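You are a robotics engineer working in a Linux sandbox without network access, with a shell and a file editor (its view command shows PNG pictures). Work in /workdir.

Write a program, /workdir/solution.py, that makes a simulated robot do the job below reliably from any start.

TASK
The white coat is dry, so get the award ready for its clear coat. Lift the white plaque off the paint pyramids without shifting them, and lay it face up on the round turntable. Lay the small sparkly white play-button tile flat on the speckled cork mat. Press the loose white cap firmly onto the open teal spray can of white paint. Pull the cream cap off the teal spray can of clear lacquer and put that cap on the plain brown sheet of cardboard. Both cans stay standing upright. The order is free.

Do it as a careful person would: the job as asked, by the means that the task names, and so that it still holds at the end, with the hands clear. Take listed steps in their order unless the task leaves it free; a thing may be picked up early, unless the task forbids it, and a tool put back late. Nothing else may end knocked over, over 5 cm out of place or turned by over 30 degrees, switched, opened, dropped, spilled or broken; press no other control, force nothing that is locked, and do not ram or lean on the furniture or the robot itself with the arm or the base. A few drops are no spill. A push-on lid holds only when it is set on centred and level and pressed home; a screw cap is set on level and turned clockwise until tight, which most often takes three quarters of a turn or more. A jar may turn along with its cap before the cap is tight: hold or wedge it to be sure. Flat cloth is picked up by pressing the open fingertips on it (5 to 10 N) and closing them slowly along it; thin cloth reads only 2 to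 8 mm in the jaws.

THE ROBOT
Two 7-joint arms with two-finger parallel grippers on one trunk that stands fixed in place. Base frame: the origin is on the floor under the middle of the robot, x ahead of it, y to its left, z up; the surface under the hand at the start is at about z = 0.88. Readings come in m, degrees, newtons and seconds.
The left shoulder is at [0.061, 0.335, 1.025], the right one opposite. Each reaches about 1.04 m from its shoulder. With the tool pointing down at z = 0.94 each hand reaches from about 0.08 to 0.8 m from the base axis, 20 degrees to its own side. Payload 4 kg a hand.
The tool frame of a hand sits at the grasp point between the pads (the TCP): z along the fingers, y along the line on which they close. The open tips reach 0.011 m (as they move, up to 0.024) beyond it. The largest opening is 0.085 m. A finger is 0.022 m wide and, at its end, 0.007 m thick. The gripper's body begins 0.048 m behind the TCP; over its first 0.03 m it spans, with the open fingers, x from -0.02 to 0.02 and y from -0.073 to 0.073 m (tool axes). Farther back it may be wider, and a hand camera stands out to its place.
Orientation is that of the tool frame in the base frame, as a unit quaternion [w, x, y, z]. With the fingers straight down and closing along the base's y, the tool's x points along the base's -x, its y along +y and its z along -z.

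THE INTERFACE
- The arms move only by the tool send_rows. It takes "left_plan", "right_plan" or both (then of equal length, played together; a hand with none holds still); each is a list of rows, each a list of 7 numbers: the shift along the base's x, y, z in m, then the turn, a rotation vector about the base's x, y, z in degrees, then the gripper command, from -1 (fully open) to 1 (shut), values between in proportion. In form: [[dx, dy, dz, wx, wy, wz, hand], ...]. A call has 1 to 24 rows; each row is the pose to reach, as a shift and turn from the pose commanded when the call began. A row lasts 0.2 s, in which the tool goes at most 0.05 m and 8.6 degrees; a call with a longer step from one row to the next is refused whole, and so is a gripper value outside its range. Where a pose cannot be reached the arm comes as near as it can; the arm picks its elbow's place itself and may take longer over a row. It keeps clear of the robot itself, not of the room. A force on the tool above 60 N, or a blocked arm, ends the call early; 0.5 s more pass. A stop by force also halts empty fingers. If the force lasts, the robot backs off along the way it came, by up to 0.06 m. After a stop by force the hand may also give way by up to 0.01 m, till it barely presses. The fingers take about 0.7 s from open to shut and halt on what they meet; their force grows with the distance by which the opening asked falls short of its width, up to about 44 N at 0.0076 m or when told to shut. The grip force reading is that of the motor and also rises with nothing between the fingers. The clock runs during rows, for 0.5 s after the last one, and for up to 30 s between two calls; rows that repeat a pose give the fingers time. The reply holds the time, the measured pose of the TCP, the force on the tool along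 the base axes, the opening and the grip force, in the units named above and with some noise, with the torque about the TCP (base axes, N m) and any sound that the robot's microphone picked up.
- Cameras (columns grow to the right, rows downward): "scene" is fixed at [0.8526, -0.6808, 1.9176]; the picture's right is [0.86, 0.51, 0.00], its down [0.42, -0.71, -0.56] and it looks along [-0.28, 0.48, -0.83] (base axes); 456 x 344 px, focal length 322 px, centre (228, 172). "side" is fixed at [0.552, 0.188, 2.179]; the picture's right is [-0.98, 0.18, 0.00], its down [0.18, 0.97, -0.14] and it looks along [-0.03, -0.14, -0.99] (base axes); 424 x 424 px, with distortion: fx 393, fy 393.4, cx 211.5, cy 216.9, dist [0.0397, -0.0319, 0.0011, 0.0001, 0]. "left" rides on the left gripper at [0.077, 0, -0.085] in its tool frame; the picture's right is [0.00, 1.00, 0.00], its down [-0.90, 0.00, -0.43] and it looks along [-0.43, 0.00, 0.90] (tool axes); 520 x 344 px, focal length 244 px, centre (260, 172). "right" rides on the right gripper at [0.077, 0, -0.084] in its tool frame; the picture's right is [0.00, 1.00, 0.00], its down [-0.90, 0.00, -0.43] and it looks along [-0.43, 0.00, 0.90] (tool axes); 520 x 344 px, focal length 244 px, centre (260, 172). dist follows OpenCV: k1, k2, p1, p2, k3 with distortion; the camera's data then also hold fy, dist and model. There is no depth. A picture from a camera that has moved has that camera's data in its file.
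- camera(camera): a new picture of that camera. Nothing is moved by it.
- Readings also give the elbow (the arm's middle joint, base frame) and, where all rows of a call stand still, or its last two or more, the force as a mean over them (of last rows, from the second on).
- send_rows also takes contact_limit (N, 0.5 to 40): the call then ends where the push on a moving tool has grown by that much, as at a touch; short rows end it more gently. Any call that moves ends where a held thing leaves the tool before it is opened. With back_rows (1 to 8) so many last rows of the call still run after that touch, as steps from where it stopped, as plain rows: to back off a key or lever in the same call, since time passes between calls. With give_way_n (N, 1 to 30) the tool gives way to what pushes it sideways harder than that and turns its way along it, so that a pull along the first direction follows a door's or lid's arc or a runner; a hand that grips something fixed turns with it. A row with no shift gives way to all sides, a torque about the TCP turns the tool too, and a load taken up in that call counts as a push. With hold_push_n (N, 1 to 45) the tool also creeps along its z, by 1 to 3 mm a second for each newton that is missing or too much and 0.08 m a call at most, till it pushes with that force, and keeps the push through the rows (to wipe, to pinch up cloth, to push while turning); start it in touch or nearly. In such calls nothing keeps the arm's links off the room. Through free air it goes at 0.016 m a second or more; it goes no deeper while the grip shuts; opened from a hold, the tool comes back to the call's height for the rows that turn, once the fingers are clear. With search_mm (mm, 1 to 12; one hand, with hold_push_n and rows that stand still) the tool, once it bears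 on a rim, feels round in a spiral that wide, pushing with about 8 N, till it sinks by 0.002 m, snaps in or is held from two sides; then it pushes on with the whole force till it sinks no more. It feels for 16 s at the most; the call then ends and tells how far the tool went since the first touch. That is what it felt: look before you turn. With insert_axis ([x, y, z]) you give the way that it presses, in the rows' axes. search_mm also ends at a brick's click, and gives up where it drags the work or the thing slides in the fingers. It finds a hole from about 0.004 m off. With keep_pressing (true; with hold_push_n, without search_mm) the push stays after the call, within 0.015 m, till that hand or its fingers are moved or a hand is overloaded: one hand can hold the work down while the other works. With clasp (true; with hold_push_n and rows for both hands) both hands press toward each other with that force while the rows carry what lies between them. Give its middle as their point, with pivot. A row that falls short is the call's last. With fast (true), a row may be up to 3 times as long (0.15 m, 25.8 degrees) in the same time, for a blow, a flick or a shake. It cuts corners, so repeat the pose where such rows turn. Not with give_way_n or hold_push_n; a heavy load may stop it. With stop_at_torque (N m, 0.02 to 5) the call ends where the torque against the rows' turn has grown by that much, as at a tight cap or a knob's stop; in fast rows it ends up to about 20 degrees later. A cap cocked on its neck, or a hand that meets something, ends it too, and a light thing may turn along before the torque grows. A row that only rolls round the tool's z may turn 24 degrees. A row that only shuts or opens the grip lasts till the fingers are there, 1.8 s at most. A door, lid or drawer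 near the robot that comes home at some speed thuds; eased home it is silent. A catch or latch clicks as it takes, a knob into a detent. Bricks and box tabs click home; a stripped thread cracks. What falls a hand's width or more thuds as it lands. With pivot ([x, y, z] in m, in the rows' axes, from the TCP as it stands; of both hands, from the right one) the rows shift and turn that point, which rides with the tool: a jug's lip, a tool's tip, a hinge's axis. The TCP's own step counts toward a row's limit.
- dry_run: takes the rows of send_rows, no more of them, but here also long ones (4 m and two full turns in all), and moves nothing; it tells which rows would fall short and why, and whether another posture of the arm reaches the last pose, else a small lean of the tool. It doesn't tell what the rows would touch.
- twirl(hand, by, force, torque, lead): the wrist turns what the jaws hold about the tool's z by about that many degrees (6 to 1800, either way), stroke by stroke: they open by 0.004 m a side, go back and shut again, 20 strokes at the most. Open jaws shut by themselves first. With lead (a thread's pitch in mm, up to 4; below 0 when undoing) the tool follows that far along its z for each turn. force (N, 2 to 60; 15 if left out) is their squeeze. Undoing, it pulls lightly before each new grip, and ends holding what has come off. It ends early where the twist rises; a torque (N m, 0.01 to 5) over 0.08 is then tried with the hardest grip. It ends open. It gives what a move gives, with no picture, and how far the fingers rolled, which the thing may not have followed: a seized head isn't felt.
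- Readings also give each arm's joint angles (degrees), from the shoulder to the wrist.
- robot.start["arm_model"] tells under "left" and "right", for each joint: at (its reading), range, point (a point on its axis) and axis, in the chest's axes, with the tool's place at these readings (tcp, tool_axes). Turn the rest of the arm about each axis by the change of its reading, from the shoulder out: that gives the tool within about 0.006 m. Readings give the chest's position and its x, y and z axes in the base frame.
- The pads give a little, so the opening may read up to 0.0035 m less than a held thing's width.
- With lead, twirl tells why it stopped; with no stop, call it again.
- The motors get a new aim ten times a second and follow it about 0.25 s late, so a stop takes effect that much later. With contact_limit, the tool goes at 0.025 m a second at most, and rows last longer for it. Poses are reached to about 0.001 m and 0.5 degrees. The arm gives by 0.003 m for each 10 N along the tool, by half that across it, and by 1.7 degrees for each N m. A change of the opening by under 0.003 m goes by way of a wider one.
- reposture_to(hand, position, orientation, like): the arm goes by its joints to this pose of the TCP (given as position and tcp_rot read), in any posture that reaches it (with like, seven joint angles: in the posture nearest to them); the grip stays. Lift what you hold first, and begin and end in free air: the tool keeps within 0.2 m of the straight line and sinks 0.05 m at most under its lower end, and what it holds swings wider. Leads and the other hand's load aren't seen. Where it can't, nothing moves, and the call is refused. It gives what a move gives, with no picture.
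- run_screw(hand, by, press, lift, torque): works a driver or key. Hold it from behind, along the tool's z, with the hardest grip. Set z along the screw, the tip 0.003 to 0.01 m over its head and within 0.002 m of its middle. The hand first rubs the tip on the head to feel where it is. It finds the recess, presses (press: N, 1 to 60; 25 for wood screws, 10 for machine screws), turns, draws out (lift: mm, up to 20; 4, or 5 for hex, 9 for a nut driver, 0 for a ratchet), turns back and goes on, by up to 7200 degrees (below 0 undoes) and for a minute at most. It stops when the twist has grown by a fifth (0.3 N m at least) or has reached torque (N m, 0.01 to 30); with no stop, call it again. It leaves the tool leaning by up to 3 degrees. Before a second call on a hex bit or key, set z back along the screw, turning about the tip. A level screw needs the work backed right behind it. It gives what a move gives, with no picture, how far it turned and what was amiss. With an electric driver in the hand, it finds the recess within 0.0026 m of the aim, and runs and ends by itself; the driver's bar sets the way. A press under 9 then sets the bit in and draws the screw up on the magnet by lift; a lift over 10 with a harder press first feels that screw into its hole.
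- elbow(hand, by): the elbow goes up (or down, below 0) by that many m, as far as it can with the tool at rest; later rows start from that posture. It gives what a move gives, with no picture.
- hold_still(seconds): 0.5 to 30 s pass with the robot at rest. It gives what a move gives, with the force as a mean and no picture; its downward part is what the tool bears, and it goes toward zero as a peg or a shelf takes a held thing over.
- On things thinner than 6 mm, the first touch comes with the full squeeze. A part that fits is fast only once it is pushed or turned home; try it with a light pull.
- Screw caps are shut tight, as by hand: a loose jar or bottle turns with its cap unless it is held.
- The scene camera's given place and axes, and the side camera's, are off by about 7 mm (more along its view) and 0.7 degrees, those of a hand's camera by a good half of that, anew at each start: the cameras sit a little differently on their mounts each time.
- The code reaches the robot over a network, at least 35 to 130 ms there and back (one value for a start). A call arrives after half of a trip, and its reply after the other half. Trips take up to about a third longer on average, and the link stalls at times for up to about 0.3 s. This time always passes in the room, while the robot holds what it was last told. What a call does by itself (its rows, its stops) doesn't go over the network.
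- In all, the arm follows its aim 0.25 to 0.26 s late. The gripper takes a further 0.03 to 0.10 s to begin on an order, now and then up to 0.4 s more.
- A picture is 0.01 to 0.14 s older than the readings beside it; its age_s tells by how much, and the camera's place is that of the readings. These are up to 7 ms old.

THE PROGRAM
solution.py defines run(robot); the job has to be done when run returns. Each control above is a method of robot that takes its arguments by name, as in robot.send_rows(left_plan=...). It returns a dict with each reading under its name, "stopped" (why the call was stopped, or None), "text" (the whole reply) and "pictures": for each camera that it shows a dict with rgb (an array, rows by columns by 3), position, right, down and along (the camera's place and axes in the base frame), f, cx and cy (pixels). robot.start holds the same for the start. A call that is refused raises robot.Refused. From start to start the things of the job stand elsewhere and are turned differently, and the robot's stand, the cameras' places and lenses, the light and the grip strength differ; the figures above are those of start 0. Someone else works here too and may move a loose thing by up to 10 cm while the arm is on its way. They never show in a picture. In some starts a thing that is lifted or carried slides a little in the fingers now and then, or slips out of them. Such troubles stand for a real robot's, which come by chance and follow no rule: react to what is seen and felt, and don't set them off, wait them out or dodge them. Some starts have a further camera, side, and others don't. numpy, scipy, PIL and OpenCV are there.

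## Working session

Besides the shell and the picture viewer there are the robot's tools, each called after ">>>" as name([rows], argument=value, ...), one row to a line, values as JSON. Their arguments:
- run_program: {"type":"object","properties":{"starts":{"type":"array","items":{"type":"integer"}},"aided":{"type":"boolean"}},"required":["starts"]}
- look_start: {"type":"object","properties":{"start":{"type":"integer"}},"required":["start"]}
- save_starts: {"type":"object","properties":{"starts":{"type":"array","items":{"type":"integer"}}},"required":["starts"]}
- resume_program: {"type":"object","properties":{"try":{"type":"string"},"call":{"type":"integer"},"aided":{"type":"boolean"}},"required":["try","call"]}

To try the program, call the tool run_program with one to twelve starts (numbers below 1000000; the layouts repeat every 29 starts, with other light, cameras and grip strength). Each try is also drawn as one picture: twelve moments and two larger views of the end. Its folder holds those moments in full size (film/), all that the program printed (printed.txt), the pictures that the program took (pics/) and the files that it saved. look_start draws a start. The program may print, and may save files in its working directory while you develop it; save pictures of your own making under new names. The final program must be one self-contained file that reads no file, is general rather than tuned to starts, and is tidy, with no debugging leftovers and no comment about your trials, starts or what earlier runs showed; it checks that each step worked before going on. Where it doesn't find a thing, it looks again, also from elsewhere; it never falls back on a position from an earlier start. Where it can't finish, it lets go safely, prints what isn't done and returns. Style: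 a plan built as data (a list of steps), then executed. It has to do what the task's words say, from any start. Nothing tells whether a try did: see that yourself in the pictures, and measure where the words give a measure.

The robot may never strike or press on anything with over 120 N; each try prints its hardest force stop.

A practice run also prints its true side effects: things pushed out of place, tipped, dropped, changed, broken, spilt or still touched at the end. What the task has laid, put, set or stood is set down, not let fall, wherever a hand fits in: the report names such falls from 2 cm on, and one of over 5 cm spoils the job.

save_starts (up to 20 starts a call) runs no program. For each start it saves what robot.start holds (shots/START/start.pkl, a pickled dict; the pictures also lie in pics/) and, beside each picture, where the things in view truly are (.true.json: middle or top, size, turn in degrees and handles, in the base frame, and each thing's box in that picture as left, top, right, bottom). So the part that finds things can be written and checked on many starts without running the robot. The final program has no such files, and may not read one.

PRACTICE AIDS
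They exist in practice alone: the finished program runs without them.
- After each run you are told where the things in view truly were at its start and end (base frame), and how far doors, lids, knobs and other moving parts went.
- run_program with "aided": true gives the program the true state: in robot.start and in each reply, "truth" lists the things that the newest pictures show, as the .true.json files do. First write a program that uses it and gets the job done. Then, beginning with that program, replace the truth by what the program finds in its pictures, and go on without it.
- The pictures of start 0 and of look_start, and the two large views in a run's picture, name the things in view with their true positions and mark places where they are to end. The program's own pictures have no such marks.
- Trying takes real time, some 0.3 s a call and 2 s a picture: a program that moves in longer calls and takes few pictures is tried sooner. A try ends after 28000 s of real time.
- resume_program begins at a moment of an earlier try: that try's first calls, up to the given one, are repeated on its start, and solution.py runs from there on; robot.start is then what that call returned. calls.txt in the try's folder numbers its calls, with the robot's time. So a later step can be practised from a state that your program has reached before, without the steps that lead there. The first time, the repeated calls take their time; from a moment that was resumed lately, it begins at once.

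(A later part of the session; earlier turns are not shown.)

```bash
cd /workdir/dev; cat p0_head.py p1_arm.py
```

```text
"""Get the award ready for its clear coat.

The hand cameras find the things by their known shapes.  PLAN, at the end of
the file, lists the steps; each is carried out, checked and, if need be, tried
again.  Lengths are in metres, angles in degrees and forces in newtons.
"""
from collections import Counter
from contextlib import suppress
from copy import copy
from dataclasses import dataclass, field, replace
from functools import cached_property, partial
from itertools import product

import cv2
import numpy as np
from scipy.ndimage import maximum_filter, minimum_filter1d
from scipy.spatial import ConvexHull
from scipy.spatial.transform import Rotation

TABLE = 0.88
UP = np.array([0.0, 0.0, 1.0])
OPEN = 0.085
WORK_AREA = (0.15, -0.9), (0.95, 0.8)


class Trouble(Exception):
    """A step has gone wrong; the text tells how."""


def turn(vector):
    """The rotation matrix of a rotation vector in degrees."""
    return Rotation.from_rotvec(vector, degrees=True).as_matrix()


def turn_vector(matrix):
    return Rotation.from_matrix(matrix).as_rotvec(degrees=True)


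def wrap(angle, period=360.0):
    return (angle + period / 2) % period - period / 2


def bearing(vector):
    return float(np.degrees(np.arctan2(vector[1], vector[0])))


def level(angle):
    """The level unit vector with that bearing."""
    return np.array([np.cos(np.radians(angle)), np.sin(np.radians(angle)), 0.0])


def length(vector):
    return float(np.linalg.norm(vector))


# ------------------------------------------------------------------ the arms

@dataclass(frozen=True)
class Pose:
    """A tool pose whose fingers close along a level line.

    The hand camera lies on the side of `heading`, and the fingers lean from
    straight down toward that side by `tilt`.
    """
    at: np.ndarray
    heading: float
    tilt: float

    @cached_property
    def rot(self):
        return turn(UP * self.heading) @ turn([0, -self.tilt, 0]) @ np.diag([1.0, -1.0, -1.0])

    def shifted(self, by):
        return replace(self, at=self.at + by)

    def raised(self, by):
        return self.shifted(UP * by)

    def at_height(self, z):
        return self.raised(z - self.at[2])

    def backed(self, by):
        return self.shifted(-by * self.rot[:, 2])

    def toward(self, other, share):
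        return Pose(self.at + share * (other.at - self.at),
                    self.heading + share * (other.heading - self.heading),
                    self.tilt + share * (other.tilt - self.tilt))


def steps_along(poses, shift, angle):
    """The poses after the first, filled in so that no step is longer than asked."""
    steps = []
    for a, b in zip(poses, poses[1:]):
        turned = np.hypot(b.heading - a.heading, b.tilt - a.tilt)
        count = int(np.ceil(max(length(b.at - a.at) / shift, turned / angle) - 1e-6))
        steps += [a.toward(b, k / count) for k in range(1, count + 1)]
    return steps or [poses[-1]]


def tip_reach(opening):
    """How far the fingertips, which swing on links, stand out beyond the TCP."""
    link = 0.0572
    return 0.0243 - link + np.sqrt(link ** 2 - (opening / 2 - 0.005) ** 2)


@dataclass
class Load:
    """A held thing, with its foot and axes in the tool frame and the opening that holds it."""
    thing: "Thing"
    foot: np.ndarray
    rot: np.ndarray
    width: float
    first_foot: np.ndarray

    @property
    def loose(self):
        return length(self.foot - self.first_foot) > 0.016

    def carried_to(self, at, rot):
        return replace(self.thing, foot=at + rot @ self.foot, rot=rot @ self.rot)

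    def resting_on(self, point, heading, lean=0.0):
        """The tool pose that rests it on a point, leaning by `lean` from upright."""
        upright = np.degrees(np.arctan2(self.rot[0, 2], -self.rot[2, 2]))
        pose = Pose(np.zeros(3), heading, float(wrap(upright + lean)))
        thing = self.carried_to(pose.at, pose.rot)
        return pose.shifted(point - (*thing.middle[:2], thing.bottom))


class Link:
    """The robot, with its newest readings."""

    def __init__(self, robot):
        self.robot = robot
        self.readings = robot.start

    def call(self, control, **arguments):
        try:
            reply = getattr(self.robot, control)(**arguments)
        except self.robot.Refused as refusal:
            raise Trouble(f"{control} was refused: {refusal}") from refusal
        if "left_position" in reply:
            self.readings = reply
        return reply


class Arm:
    UPPER, FORE, HAND = 0.4208, 0.3143, 0.3095

    def __init__(self, link, name):
        self.link, self.name = link, name
        self.side = 1 if name == "left" else -1
        self.shoulder = np.array([0.061, 0.335 * self.side, 1.025])
        self.asked_opening = OPEN
        self.partner, self.load = None, None
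        self.pose = self.measured_pose(near=self.outward(self.position))

    def reading(self, key):
        return np.array(self.link.readings[f"{self.name}_{key}"])

    @property
    def position(self):
        return self.reading("position")

    @property
    def rot(self):
        return Rotation.from_quat(np.roll(self.reading("tcp_rot"), -1)).as_matrix()

    @property
    def opening(self):
        return float(self.reading("opening"))

    def measured_pose(self, near):
        rot = self.rot
        heading = near + wrap(bearing(rot[:, 1]) + 90 - near)
        tilt = np.degrees(np.arctan2(rot[:, 2] @ level(heading), -rot[2, 2]))
        return Pose(self.position, heading, float(tilt))

    def outward(self, point):
        """The bearing of a point from the shoulder."""
        return bearing(point - self.shoulder)

    def nearest_heading(self, heading, point):
        """That heading, less the whole turns that the wrist would not make at a point."""
        return self.outward(point) + wrap(heading - self.outward(point))

    def headings(self, point, spread=120, step=15):
        return [self.outward(point) + off for off in range(-spread, spread + 1, step)]

    def hold(self, thing):
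        """Note that the fingers hold the thing, where it is now."""
        foot = self.rot.T @ (thing.foot - self.position)
        self.load = Load(thing, foot, self.rot.T @ thing.rot, self.opening,
                         self.load.first_foot if self.load else foot)

    def follow_load(self):
        if self.load:
            self.load.thing.place_like(self.load.carried_to(self.position, self.rot))

    def lost_load(self):
        return self.load is not None and abs(self.opening - self.load.width) > 0.008

    # What the arm can reach, and the room that it takes.

    def wrist_and_elbow(self, pose):
        wrist = pose.at - self.HAND * pose.rot[:, 2]
        span = length(wrist - self.shoulder)
        along = (wrist - self.shoulder) / span
        above = UP - along[2] * along
        base = (self.UPPER ** 2 - self.FORE ** 2 + span ** 2) / (2 * span)
        rise = np.sqrt(max(self.UPPER ** 2 - base ** 2, 0.0))
        return wrist, self.shoulder + base * along + rise * above / max(length(above), 1e-6)

    def slack(self, pose):
        """How far inside its reach the arm is at a pose; below 0 outside."""
        wrist, elbow = self.wrist_and_elbow(pose)
        offset = wrist - self.shoulder
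        bend = np.degrees(np.arccos(np.clip((wrist - elbow) @ pose.rot[:, 2] / self.FORE, -1, 1)))
        return min(0.726 - length(offset), length(offset) - 0.265,
                   length(offset[:2]) - 0.08, offset[0] + 0.02, (116 - bend) / 200)

    def drawn_in(self, pose):
        """The pose, moved toward the shoulder as far as is needed to reach it."""
        inward = -level(self.outward(pose.at))
        for distance in np.arange(0, 0.3, 0.01):
            if self.slack(pose.shifted(distance * inward)) > 0.005:
                return pose.shifted(distance * inward)
        return pose

    def balls(self, pose, opening=OPEN):
        """Balls (x, y, z, radius) that cover the hand and the forearm."""
        hand = [(0, 0, -depth, 0.047) for depth in (0.115, 0.15, 0.19, 0.23, 0.27, 0.31)]
        hand.append((0.077, 0, -0.09, 0.03))
        for side in (-1, 1):
            finger = side * (opening / 2 + 0.005)
            hand += [(0, finger, tip_reach(opening) - 0.011, 0.011), (0, finger, -0.015, 0.013),
                     (0, finger, -0.035, 0.018), (0, side * 0.052, -0.062, 0.023),
                     (0, side * 0.018, -0.07, 0.023), (0.055, side * 0.025, -0.16, 0.025)]
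        hand = np.array(hand)
        hand[:, :3] = pose.at + hand[:, :3] @ pose.rot.T
        wrist, elbow = self.wrist_and_elbow(pose)
        forearm = [(*(wrist + share * (elbow - wrist)), 0.05) for share in (0.2, 0.4, 0.6)]
        return np.vstack([hand, forearm])

    def balls_now(self):
        """Balls that cover the whole arm as it stands."""
        wrist, elbow = self.wrist_and_elbow(self.pose)[0], self.reading("elbow")
        links = [(*(end + share * (elbow - end)), 0.055)
                 for end in (wrist, self.shoulder) for share in np.linspace(0.15, 1, 6)]
        return np.vstack([self.balls(self.pose, self.opening), links])

    def hulls(self):
        """Sets of points whose convex hulls cover the gripper as it stands."""
        tip, pad = tip_reach(self.opening), self.opening / 2
        cuts = [(0.011, pad, pad + 0.007, tip), (0.011, pad, pad + 0.0135, tip - 0.024),
                (0.013, pad, pad + 0.017, tip - 0.034), (0.017, pad - 0.003, pad + 0.031, tip - 0.045),
                (0.02, 0.006 + pad / 4, 0.066 + pad / 4, -0.06)]
        hulls = [list(product((-0.023, 0.023), (-0.03, 0.03), (-0.0535, -0.07)))]
        for side in (-1, 1):
            faces = [list(product((-x, x), (side * y, side * y_out), (z,))) for x, y, y_out, z in cuts]
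            hulls += [near + far for near, far in zip(faces, faces[1:])]
        return [self.position + np.array(hull) @ self.rot.T for hull in hulls]

    # Motion.

    def rows(self, poses):
        start, hand = self.pose, 1 - 2 * self.asked_opening / OPEN
        return [[*map(float, pose.at - start.at), *map(float, turn_vector(pose.rot @ start.rot.T)),
                 float(hand)] for pose in poses]

    def can_follow(self, poses):
        steps = steps_along([self.pose, *poses], 0.2, 30)
        reply = self.link.call("dry_run", **{f"{self.name}_plan": self.rows(steps[:24])})
        return f"{self.name} hand would fall short" not in reply

    def send(self, steps, **options):
        reply = self.link.call("send_rows", **{f"{self.name}_plan": self.rows(steps)}, **options)
        self.pose = steps[-1]
        if reply["stopped"]:
            self.pose = self.measured_pose(near=self.pose.heading)
        if self.lost_load():
            raise Trouble(f"the {self.load.thing.name} has slipped from the fingers")
        self.follow_load()
        return reply

    def go(self, *poses, step=0.048, angle=8.0):
        """Move through free air."""
        steps = steps_along([self.pose, *poses], step, angle)
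        for first in range(0, len(steps), 20):
            reply = self.send(steps[first:first + 20])
            if reply["stopped"]:
                raise Trouble(f"the {self.name} hand was stopped: {reply['stopped']}")
            if length(self.position - self.pose.at) > 0.012:
                self.pose = self.measured_pose(near=self.pose.heading)
                raise Trouble(f"the {self.name} hand did not get where it was sent")

    def reposture(self, pose, joints):
        """Go by the joints to a pose, in the posture nearest to the given one."""
        self.link.call("reposture_to", hand=self.name, position=pose.at.tolist(), like=joints,
                       orientation=np.roll(Rotation.from_matrix(pose.rot).as_quat(), 1).tolist())
        self.pose = self.measured_pose(near=pose.heading)

    def trim(self, goal):
        """Go to a near pose, and take out what the reading shows to be left over."""
        self.go(goal, step=0.015)
        if length(self.position - goal.at) > 0.0012:
            self.pose = replace(self.pose, at=self.position)
            self.go(goal)

    def feel(self, goal, force, step=0.004):
        """Creep toward a pose till the push grows by `force`; gives (touched, sounds)."""
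        steps, sounds = steps_along([self.pose, goal], step, 1.0), ""
        for first in range(0, len(steps), 24):
            reply = self.send(steps[first:first + 24], contact_limit=force)
            sounds += str(reply.get("heard", ""))
            if reply["stopped"]:
                return True, sounds
        return False, sounds

    def set_opening(self, opening):
        self.asked_opening = opening
        self.send([self.pose] * 2)

    def push(self):
        """The upward force on the tool at rest."""
        self.link.call("hold_still", seconds=0.6)
        return float(self.reading("force")[2])
```

```bash
cd /workdir/dev; cat p2_things.py p3_eyes.py
```

```text
# ---------------------------------------------------------------- the things

def ring(z, a, b=None, squareness=2.0, face=90.0, middle=0.0, hole=False):
    """Points along a level edge, |x/a|^s + |y/b|^s = 1, in a thing's own axes.

    A row holds a point, its tangent and the normals of the two faces that meet
    there: the upright wall, and a face whose normal rises by `face` degrees.
    """
    angle = np.linspace(0, 2 * np.pi, 721)
    unit = np.column_stack([np.cos(angle), np.sin(angle)])
    line = unit * (a, b or a) / np.linalg.norm(unit, squareness, axis=1, keepdims=True)
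    way = np.append(0, np.cumsum(np.linalg.norm(np.diff(line, axis=0), axis=1)))
    count = int(np.clip(way[-1] / 0.005, 24, 100))
    picks = np.searchsorted(way, (np.arange(count) + 0.5) * way[-1] / count)
    tangents = np.pad(line[picks + 1] - line[picks - 1], ((0, 0), (0, 1)))
    tangents /= np.linalg.norm(tangents, axis=1, keepdims=True)
    walls = np.cross(tangents, UP) * (-1 if hole else 1)
    faces = np.cos(np.radians(face)) * walls + np.sin(np.radians(face)) * UP
    points = np.column_stack([line[picks] + (middle, 0), np.full(count, z)])
    return np.stack([points, tangents, walls, faces], axis=1)


@dataclass(eq=False)
class Thing:
    """A box of half sizes `half` or a cylinder of `radius`, with the edges that it shows."""
    name: str
    half: tuple
    radius: float
    height: float
    rings: tuple = ()
    patches: tuple = ()
    foot: np.ndarray = field(default_factory=lambda: UP * TABLE)
    rot: np.ndarray = field(default_factory=lambda: np.eye(3))
    found: bool = False
    fallen: bool = False

    @property
    def yaw(self):
        return bearing(self.rot[:, 0])

    @property
    def lean(self):
        return float(np.degrees(np.arccos(np.clip(self.rot[2, 2], -1, 1))))

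    @property
    def middle(self):
        return self.point(z=self.height / 2)

    @property
    def size(self):
        """The radius of the ball that holds it."""
        return float(np.hypot(length(self.half) + self.radius, self.height / 2))

    @property
    def bottom(self):
        rises = np.abs(self.rot[2])
        return self.middle[2] - rises @ (*self.half, self.height / 2) - self.radius * length(rises[:2])

    @property
    def top(self):
        return 2 * self.middle[2] - self.bottom

    def point(self, x=0.0, y=0.0, z=0.0):
        return self.foot + self.rot @ [x, y, z]

    def moved(self, step):
        """A copy, shifted by step[:3] and turned about its middle by step[3:]."""
        rot = turn(step[3:]) @ self.rot
        return replace(self, rot=rot, foot=self.middle + step[:3] - rot[:, 2] * self.height / 2)

    def place_like(self, other):
        self.foot, self.rot = other.foot, other.rot

    def beside(self, points):
        """How far points lie outside its walls; below 0 inside."""
        out = np.abs((points - self.foot) @ self.rot[:, :2]) - self.half
        return np.linalg.norm(np.maximum(out, 0), axis=-1) + np.minimum(out.max(axis=-1), 0) - self.radius

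    def distance(self, points):
        beside = self.beside(points)
        beyond = np.abs((points - self.middle) @ self.rot[:, 2]) - self.height / 2
        outside = np.hypot(np.maximum(beside, 0), np.maximum(beyond, 0))
        return outside + np.minimum(np.maximum(beside, beyond), 0)

    def rim_points(self):
        return self.foot + np.concatenate(self.rings)[::2, 0] @ self.rot.T

    def outline(self, eye):
        """The points and tangents of the edges that face an eye."""
        eye = (eye - self.foot) @ self.rot
        edges = np.concatenate(self.rings)
        toward = eye - edges[:, 0]
        toward /= np.linalg.norm(toward, axis=1, keepdims=True)
        edges = edges[np.einsum("nfk,nk->nf", edges[:, 2:], toward).max(axis=1) > 0.08, :2]
        if self.radius and length(eye[:2]) > 1.25 * self.radius:
            aside = np.degrees(np.arccos(self.radius / length(eye[:2])))
            flanks = [(self.radius * level(bearing(eye) + side * aside) + UP * z, UP)
                      for side in (-1, 1) for z in np.arange(0.004, min(self.height, CAN_RIM) - 0.006, 0.005)]
            edges = np.concatenate([edges, flanks])
        return self.foot + edges[:, 0] @ self.rot.T, edges[:, 1] @ self.rot.T


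CAN_RIM = 0.156
CAN_OF = {"white cap": "white can", "cream cap": "lacquer can"}
PYRAMID_HEIGHT = 0.047
WINDOW_MIDDLE, WINDOW_HALF = 0.029, (0.0275, 0.04)

# Colours, as logarithms: red over blue, their mean over green, brightness and speckle.
WHITE, CREAM = (0.01, -0.01, 5.2, -5.05), (0.16, -0.06, 5.15, -5.05)
TEAL, SPARKLY = (-0.07, -0.03, 4.3, -4.1), (-0.03, -0.01, 5.3, -3.7)
CORK, BROWN, WOOD = (0.5, -0.065, 4.9, -4.2), (0.35, 0.0, 4.5, -4.6), (0.27, -0.05, 5.1, -4.7)
SHADE = np.array([0.05, 0.0, -0.35, 0.25])
COLOUR_SPREAD = (0.15, 0.04, 0.7, 0.9)


def top_patch(colour, z, a, b, middle=0.0):
    """Spots on a level face, each with its normal, and their colour."""
    steps = np.linspace(-1, 1, 5)
    return np.array([((middle + a * x, b * y, z), UP) for x, y in product(steps, steps)]), colour


def wall_patch(colour, radius, *heights):
    return np.array([(radius * level(angle) + UP * z, level(angle))
                     for angle, z in product(range(0, 360, 20), heights)]), colour


def slab(name, a, b, height, patch, squareness=60.0, more=()):
    return Thing(name, (a, b), 0.0, height, [ring(height, a, b, squareness), *more], [patch])


def plaque_shape():
    rings = [ring(z, *WINDOW_HALF, 5.1, face, WINDOW_MIDDLE, hole=True)
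             for z, face in ((0.0192, 90), (0.0, -90))]
    return slab("plaque", 0.089, 0.073, 0.0192, top_patch(WHITE, 0.019, 0.03, 0.06, -0.045),
                more=[*rings, ring(0.0, 0.089, 0.073, 60.0, -90)])


def cap_rings(z):
    """The edges of a cap whose rim is at that height."""
    return [ring(z, 0.0325, face=-90), ring(z + 0.048, 0.0325, face=45), ring(z + 0.0508, 0.0305)]


def cap_shape(name, colour):
    patches = [top_patch(colour, 0.0508, 0.018, 0.018), wall_patch(colour + SHADE, 0.0325, 0.025)]
    return Thing(name, (0, 0), 0.0325, 0.0508, cap_rings(0.0), patches)


@dataclass(eq=False)
class Can(Thing):
    """A spray can.  `home` is where it stood, while it is set aside."""
    colour: tuple = WHITE
    capped: bool = False
    home: np.ndarray = None

    def set_capped(self, capped):
        self.capped = capped
        self.rings = [ring(0.003, 0.033, face=-90), ring(0.121, 0.0333, face=0)]
        self.patches = [wall_patch(TEAL, 0.033, 0.01, 0.05, 0.11),
                        wall_patch(self.colour + SHADE / 2, 0.033, 0.137)]
        if capped:
            self.rings += [ring(0.151, 0.033, face=0), *cap_rings(CAN_RIM)]
            self.patches.append(top_patch(self.colour, 0.206, 0.018, 0.018))
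        else:
            self.rings += [ring(0.152, 0.0328, face=50), ring(0.1972, 0.0074)]
        return self


@dataclass(eq=False)
class Heap:
    """An obstacle with upright walls; a row of `walls` holds a wall's normal and offset."""
    walls: np.ndarray
    top: float

    def distance(self, points):
        beside = (points[..., :2] @ self.walls[:, :2].T + self.walls[:, 2]).max(axis=-1)
        return np.maximum(beside, points[..., 2] - self.top)


def pads(arm):
    """The outline of a hand's finger pads, as its own camera sees them."""
    tip, inner = tip_reach(arm.opening), arm.opening / 2 + 0.00025
    lines = [((0.0084, inner + 0.0015, tip), (0.0084, inner + 0.006, tip), 6),
             ((0.008, inner, tip), (-0.007, inner, tip), 8),
             ((-0.011, inner, tip - 0.005), (-0.011, inner, tip - 0.033), 12),
             ((0.0084, inner + 0.0082, tip - 0.002), (0.0084, inner + 0.0082, tip - 0.009), 5)]
    rows = np.array([(point, np.subtract(b, a), -UP, -UP)
                     for a, b, count in lines for point in np.linspace(a, b, count)])
    return Thing("pads", (0, 0), 0.0, 0.0, [rows, rows * (1, -1, 1)], [], arm.position, arm.rot)


def the_things():
    return {thing.name: thing for thing in (
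        Can("white can", (0, 0), 0.033, 0.206, colour=WHITE).set_capped(False),
        Can("lacquer can", (0, 0), 0.033, 0.206, colour=CREAM).set_capped(True),
        Thing("turntable", (0, 0), 0.12, 0.028, [ring(0.028, 0.12)], [top_patch(WOOD, 0.028, 0.045, 0.045)]),
        replace(plaque_shape(), foot=UP * (TABLE + PYRAMID_HEIGHT)),
        cap_shape("white cap", WHITE),
        slab("tile", 0.045, 0.0326, 0.0055, top_patch(SPARKLY, 0.006, 0.038, 0.026), 16.0),
        slab("mat", 0.1145, 0.11, 0.005, top_patch(CORK, 0.005, 0.095, 0.095)),
        slab("cardboard", 0.1005, 0.097, 0.001, top_patch(BROWN, 0.001, 0.08, 0.08)),
        cap_shape("cream cap", CREAM))}


# ------------------------------------------------------------------ pictures

def sample(image, pixels):
    """The image at a two-dimensional array of pixel positions."""
    return cv2.remap(image, (pixels - 0.5).astype(np.float32), None, cv2.INTER_LINEAR,
                     borderMode=cv2.BORDER_REPLICATE)


def colours_of(shades):
    red, green, blue = np.moveaxis(shades, -1, 0)
    colours = np.dstack([red - blue, (red + blue) / 2 - green, (red + green + blue) / 3])
    smooth = cv2.GaussianBlur(colours, (0, 0), 1.5)
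    warmth, tint, _ = np.moveaxis(colours - smooth, -1, 0)
    speckle = cv2.medianBlur(np.sqrt(warmth ** 2 / 2 + 2 * tint ** 2), 5)
    return np.dstack([smooth, np.log(speckle + 0.003)])


@dataclass
class Camera:
    """What is learnt of a hand camera: the step from its given pose, and its colour cast."""
    mount: np.ndarray = field(default_factory=lambda: np.zeros(6))
    cast: np.ndarray = field(default_factory=lambda: np.zeros(4))


class View:
    """A picture from a hand camera, with what is known to hide parts of it."""
    REACH = 22

    def __init__(self, picture, camera, arm, things, hiding=()):
        self.shades = np.log(np.asarray(picture["rgb"], np.float32) + 16)
        self.colours = colours_of(self.shades)
        self.given_eye = np.array(picture["position"], float)
        self.given_axes = np.column_stack([picture[key] for key in ("right", "down", "along")])
        self.focal, self.centre = picture["f"], np.array([picture["cx"], picture["cy"]])
        self.camera, self.things = camera, things
        self.hulls = arm.hulls() + [thing.rim_points() for thing in hiding]
        self.pads, self.balls = pads(arm), arm.partner.balls_now()
        self.update()

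    def update(self):
        """Take over the camera's newest correction, and mask the gripper."""
        self.eye = self.given_eye + self.given_axes @ self.camera.mount[:3]
        self.axes = self.given_axes @ turn(self.camera.mount[3:])
        self.usable = np.zeros(self.shades.shape[:2], np.uint8)
        self.usable[2:-2, 2:-2] = 255
        for hull in self.hulls:
            corners = cv2.convexHull(self.pixels(hull).astype(np.int32))
            cv2.fillConvexPoly(self.usable, corners, 0)
            cv2.polylines(self.usable, [corners], True, 0, 7)

    def pixels(self, points):
        local = (points - self.eye) @ self.axes
        return self.centre + self.focal * local[..., :2] / np.maximum(local[..., 2:], 1e-3)

    def shows(self, points, thing):
        """Which points of a thing are in the picture, with nothing known before them."""
        shown = sample(self.usable, self.pixels(points)[None])[0] > 250
        rays = points[shown] - self.eye
        reach = np.linalg.norm(rays, axis=1, keepdims=True)
        rays /= reach

        def passing(middles, radii):
            along = rays @ (middles - self.eye).T
            near = np.sum((middles - self.eye) ** 2, axis=1) - along ** 2 < radii ** 2
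            return along, near & (along > 0) & (along < reach + radii)

        hidden = passing(self.balls[:, :3], self.balls[:, 3] + 0.004)[1].any(axis=1)
        for blocker in self.things:
            if not blocker.found or blocker.name == thing.name or blocker.top < thing.bottom + 0.003:
                continue
            along, near = passing(blocker.middle[None], blocker.size)
            near = near[:, 0]
            if near.any() and blocker.distance(thing.middle) > 0:
                depths = along[near] + np.linspace(-1, 1, 31) * blocker.size
                gaps = blocker.distance(self.eye + rays[near, None] * depths[..., None])
                hidden[near] |= np.any((gaps < 0.002) & (depths < reach[near] - 0.008), axis=1)
        shown[shown] = ~hidden
        return shown

    def likeness(self, thing, spots, colour):
        """For each spot that is in view and not washed out, how like that colour it is."""
        points, normals = thing.foot + spots[:, 0] @ thing.rot.T, spots[:, 1] @ thing.rot.T
        toward = self.eye - points
        seen = sample(self.colours, self.pixels(points)[None])[0] - self.camera.cast
        shown = np.sum(toward * normals, axis=1) > 0.15 * np.linalg.norm(toward, axis=1)
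        shown &= self.shows(points, thing) & (seen[:, 2] < 5.56)
        return np.exp(-0.5 * np.sum(((seen[shown] - colour) / COLOUR_SPREAD) ** 2, axis=1))

    def edges(self, thing):
        """What the picture shows across a thing's outline.

        For each point in view: how far a step of the thing, and one of the camera, moves it
        across the outline, and the strength and exact place of each edge within REACH pixels.
        """
        points, tangents = thing.outline(self.eye)
        shown = self.shows(points, thing) if len(points) else []
        points, tangents = points[shown], tangents[shown]
        if not len(points):
            return *np.zeros((2, 0, 6)), *np.zeros((2, 0, 2 * self.REACH + 1))
        pixels = self.pixels(points)
        slopes = np.dstack([self.pixels(points + step) - pixels for step in 1e-5 * np.eye(3)]) / 1e-5
        along = np.einsum("npk,nk->np", slopes, tangents)
        along /= np.linalg.norm(along, axis=1, keepdims=True)
        across = along[:, ::-1] * (1, -1)
        offsets = np.arange(-self.REACH - 2, self.REACH + 3)
        lines = pixels[:, None] + offsets[:, None] * across[:, None]
        strips = np.array([sample(self.shades, lines + aside * along[:, None]) for aside in range(-3, 4)])
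        mean = strips.mean(axis=0)
        step = np.linalg.norm(mean[:, 2:] - mean[:, :-2], axis=2)
        clutter = np.linalg.norm(strips[2:] - strips[:-2], axis=3).mean(axis=0)[:, 2:-2]
        before, at, after = step[:, :-2], step[:, 1:-1], step[:, 2:]
        sharp = at - minimum_filter1d(step, 7, axis=1)[:, 1:-1]
        peaks = (at >= before) & (at > after) & (sample(self.usable, lines[:, 2:-2]) > 0)
        strength = peaks * sharp / (sharp + clutter + 0.03)
        place = offsets[2:-2] + peaks * (after - before) / np.maximum(4 * at - 2 * (before + after), 1e-6)
        push = np.einsum("npk,np->nk", slopes, across)
        by_thing = np.hstack([push, np.radians(np.cross(points - thing.middle, push))])
        by_camera = -np.hstack([push @ self.axes, np.radians(np.cross(points - self.eye, push)) @ self.axes])
        return by_thing, by_camera, strength, place


# ------------------------------------------------------------ fitting shapes

def all_edges(thing, views):
    return [np.concatenate(parts) for parts in zip(*(view.edges(thing) for view in views))]


def nearest_edges(strength, place, width):
    """For each point the weight and place of the edge that most likely belongs to it."""
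    weights = strength * np.exp(-0.5 * (place / width) ** 2)
    best = np.arange(len(weights)), weights.argmax(axis=1)
    return weights[best], place[best]


def settle(thing, views, freedom):
    """The thing, moved onto the edges near it.  The rows of `freedom` are likely steps."""
    dice, gone = np.random.default_rng(0), np.zeros(len(freedom))
    offsets = np.arange(-2 * View.REACH, 2 * View.REACH + 1) / 2
    for share, width in ((1.0, 2.5), (0.35, 1.5), (0.12, 1.0)):
        by_thing, _, strength, place = all_edges(thing, views)
        fits = np.zeros((len(strength), len(offsets)), np.float32)
        for column in range(strength.shape[1]):
            rows = np.nonzero(strength[:, column] > 0.05)[0]
            spread = np.exp(-0.5 * ((place[rows, column, None] - offsets) / width) ** 2)
            fits[rows] = np.maximum(fits[rows], strength[rows, column, None] * spread)
        fits[:, [0, -1]] = 0
        steps = share * dice.normal(size=(60 * len(freedom) ** 2, len(freedom)))
        steps[0] = 0
        columns = np.rint(2 * (steps @ freedom @ by_thing.T + View.REACH)).astype(int)
        gains = fits[np.arange(len(fits)), np.clip(columns, 0, len(offsets) - 1)].sum(axis=1)
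        step = steps[np.argmax(gains - 0.5 * np.sum((gone + steps) ** 2, axis=1))]
        thing, gone = thing.moved(step @ freedom), gone + step
    for width in (1.5, 1.0):
        by_thing, _, strength, place = all_edges(thing, views)
        weights, offsets = nearest_edges(strength, place, width)
        slopes = by_thing @ freedom.T
        step = np.linalg.solve(slopes.T * weights @ slopes + np.eye(len(freedom)),
                               slopes.T @ (weights * offsets) - gone)
        thing, gone = thing.moved(step @ freedom), gone + step
    return thing


def sliding(thing, shift):
    """Likely steps of a thing that keeps its height and lean."""
    steps = np.diag([shift, shift, 0, 0, 0, np.degrees(shift / thing.size)])
    return steps[[0, 1]] if thing.radius and abs(thing.rot[2, 2]) > 0.999 else steps[[0, 1, 5]]


def slipping(arm):
    """Likely steps of a thing between the fingers."""
    shifts, turns = arm.rot * (0.003, 0.0015, 0.003), arm.rot * (1.0, 5.0, 1.0)
    return np.block([[shifts.T, np.zeros((3, 3))], [np.zeros((3, 3)), turns.T]])


def colour_rating(thing, views):
    patches = [np.concatenate([view.likeness(thing, *patch) for view in views]) for patch in thing.patches]
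    return min([1.0] + [(likeness.sum() + 2) / (len(likeness) + 3) for likeness in patches])


def edge_rating(thing, views):
    _, _, strength, place = all_edges(thing, views)
    return nearest_edges(strength, place, 1.5)[0].sum() / (len(strength) + 10)


def rating(thing, views):
    """How well edges and colours bear out a thing's place, from 0 to 1."""
    return edge_rating(thing, views) * min(colour_rating(thing, views) / 0.5, 1.0)


def best_fit(starts, views, freedom):
    fits = [settle(start, views, freedom) for start in starts]
    fits = sorted(fits, key=lambda fit: -edge_rating(fit, views))[:3]
    return max((settle(fit, views, freedom) for fit in fits), key=lambda fit: edge_rating(fit, views))


class Chart:
    """The edges that some views show on level planes over a part of the table."""
    CELL, MARGIN = 0.003, 54

    def __init__(self, views, low, high):
        self.views, self.planes = views, {}
        margin = self.CELL * self.MARGIN
        axes = [np.arange(a - margin, b + margin, self.CELL) for a, b in zip(low, high)]
        self.grid = np.stack(np.meshgrid(*axes, [0.0], indexing="ij"), axis=-1)[:, :, 0]

    @classmethod
    def around(cls, point, reach, views):
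        return cls(views, point[:2] - reach, point[:2] + reach)

    def plane(self, z):
        """The mean edge in each cell, as a vector at twice the angle of its normal."""
        if z not in self.planes:
            total, count = 0.0, 0.4
            for view in self.views:
                pixels = view.pixels(self.grid + UP * z)
                shades = sample(view.shades, pixels)
                usable = cv2.erode(sample(view.usable, pixels), None) > 250
                x, y = (cv2.Sobel(shades, -1, *order) / 4 for order in ((0, 1), (1, 0)))
                x, y = (slope - cv2.GaussianBlur(slope, (0, 0), 2.0) for slope in (x, y))
                xx, xy, yy = (np.einsum("ijc,ijc->ij", *pair) for pair in ((x, x), (x, y), (y, y)))
                size = np.sqrt(xx + yy + 1e-9)
                total += usable * (xx - yy + 2j * xy) / (size * (size + 0.1))
                count += usable
            edges = (total / count).astype(np.complex64)
            self.planes[z] = cv2.GaussianBlur(np.dstack([edges.real, edges.imag]), (0, 0), 0.7)
        return self.planes[z]

    def match(self, thing):
        """For each place of the thing's middle, how well its rings lie on edges."""
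        edges = np.concatenate(thing.rings)[:, :2] @ thing.rot.T
        points, tangents = edges[:, 0] + thing.foot, edges[:, 1]
        if thing.lean > 45:
            points, tangents = thing.outline(thing.middle + 0.25 * UP)
        points = points - thing.middle * (1, 1, 0)
        normals = (tangents[:, 1] - 1j * tangents[:, 0]) ** 2
        cells = np.rint(points[:, :2] / self.CELL).astype(int) + self.MARGIN
        layers, total = np.rint(points[:, 2] / 0.005), 0.0
        for layer in np.unique(layers):
            pattern = np.zeros((2 * self.MARGIN + 1,) * 2, np.complex64)
            np.add.at(pattern, tuple(cells[layers == layer].T), normals[layers == layer])
            pattern = np.dstack([pattern.real, pattern.imag])
            total += cv2.matchTemplate(self.plane(0.005 * layer), pattern, cv2.TM_CCORR)
        return total / len(points)

    def guesses(self, thing, count):
        """The most likely places and turns of a thing that keeps its height and lean."""
        steps = sliding(thing, 0.007)
        full = 360 if len(thing.rings) > 1 and not thing.radius else 180
        yaws = np.arange(0, full, steps[2, 5]) if len(steps) == 3 else [0.0]
        turned = [thing.moved(np.array([0, 0, 0, 0, 0, yaw])) for yaw in yaws]
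        matches = np.array([self.match(each) for each in turned])
        best = matches.max(axis=0)
        peaks = np.argwhere((best == maximum_filter(best, 7)) & (best > 0.06))
        found = []
        for row, column in sorted(peaks, key=lambda cell: -best[tuple(cell)])[:8 * count]:
            each = turned[matches[:, row, column].argmax()]
            shift = self.grid[row + self.MARGIN, column + self.MARGIN] - each.middle * (1, 1, 0)
            each = replace(each, foot=each.foot + shift)
            found.append((best[row, column] * colour_rating(each, self.views), each))
        return [each for _, each in sorted(found, key=lambda pair: -pair[0])[:count]]


def calibrate_on_pads(views):
    """Find a camera's place from its own finger pads; gives the picture that shows them best."""
    camera, lit = views[0].camera, copy(views[0])
    lit.shades, lit.hulls = np.max([view.shades for view in views], axis=0), []
    lit.balls, lit.things = np.zeros((0, 4)), []
    lit.update()
    freedom = np.pad((lit.axes * (0.003, 0.003, 0.004)).T, ((0, 0), (0, 3)))
    fits = [replace(lit.pads, foot=lit.pads.foot + depth * lit.axes[:, 2])
            for depth in np.linspace(-0.016, 0.016, 5)]
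    for _ in range(2):
        fits = [settle(fit, [lit], freedom) for fit in fits]
    best = max(fits, key=lambda fit: rating(fit, [lit]))
    camera.mount[:3] = (lit.pads.foot - best.foot) @ lit.axes
    colours = np.concatenate([view.colours[view.usable > 0] for view in views])
    bright = colours[colours[:, 2] > np.percentile(colours[:, 2], 65)]
    camera.cast[:2] = np.median(bright[:, :2], axis=0)
    for view in (lit, *views):
        view.update()
    return lit


def adjust(things, views, pad_views):
    """Fit the cameras' poses and the things' places to all the views together."""
    cameras = [view.camera for view in pad_views]
    columns = {id(each): slice(6 * k, 6 * k + 6) for k, each in enumerate([*cameras, *things])}
    spreads = np.concatenate([np.tile((0.003, 0.003, 0.007, 0.3, 0.3, 0.3), len(cameras)),
                              *(sliding(thing, 0.01).sum(axis=0) + 1e-7 for thing in things)])
    sights = [(view, thing, 1.0) for view, thing in product(views, things)]
    sights += [(view, view.pads, 8.0) for view in pad_views]
    for width in (4.0, 3.0, 2.0, 1.5, 1.2, 1.0):
        normal = np.diag(spreads ** -2.0)
        pull = -normal @ np.concatenate([*(camera.mount for camera in cameras), np.zeros(6 * len(things))])
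        for view, thing, trust in sights:
            by_thing, by_camera, strength, place = view.edges(thing)
            weights, offsets = nearest_edges(strength, place, width)
            slopes = np.zeros((len(weights), len(spreads)))
            slopes[:, columns[id(view.camera)]] = by_camera
            if id(thing) in columns:
                slopes[:, columns[id(thing)]] = by_thing
            normal += trust * slopes.T * weights @ slopes / width ** 2
            pull += trust * slopes.T @ (weights * offsets) / width ** 2
        step = np.linalg.solve(normal, pull)
        for camera in cameras:
            camera.mount += step[columns[id(camera)]]
        for thing in things:
            thing.place_like(thing.moved(step[columns[id(thing)]]))
        for view in (*views, *pad_views):
            view.update()
```

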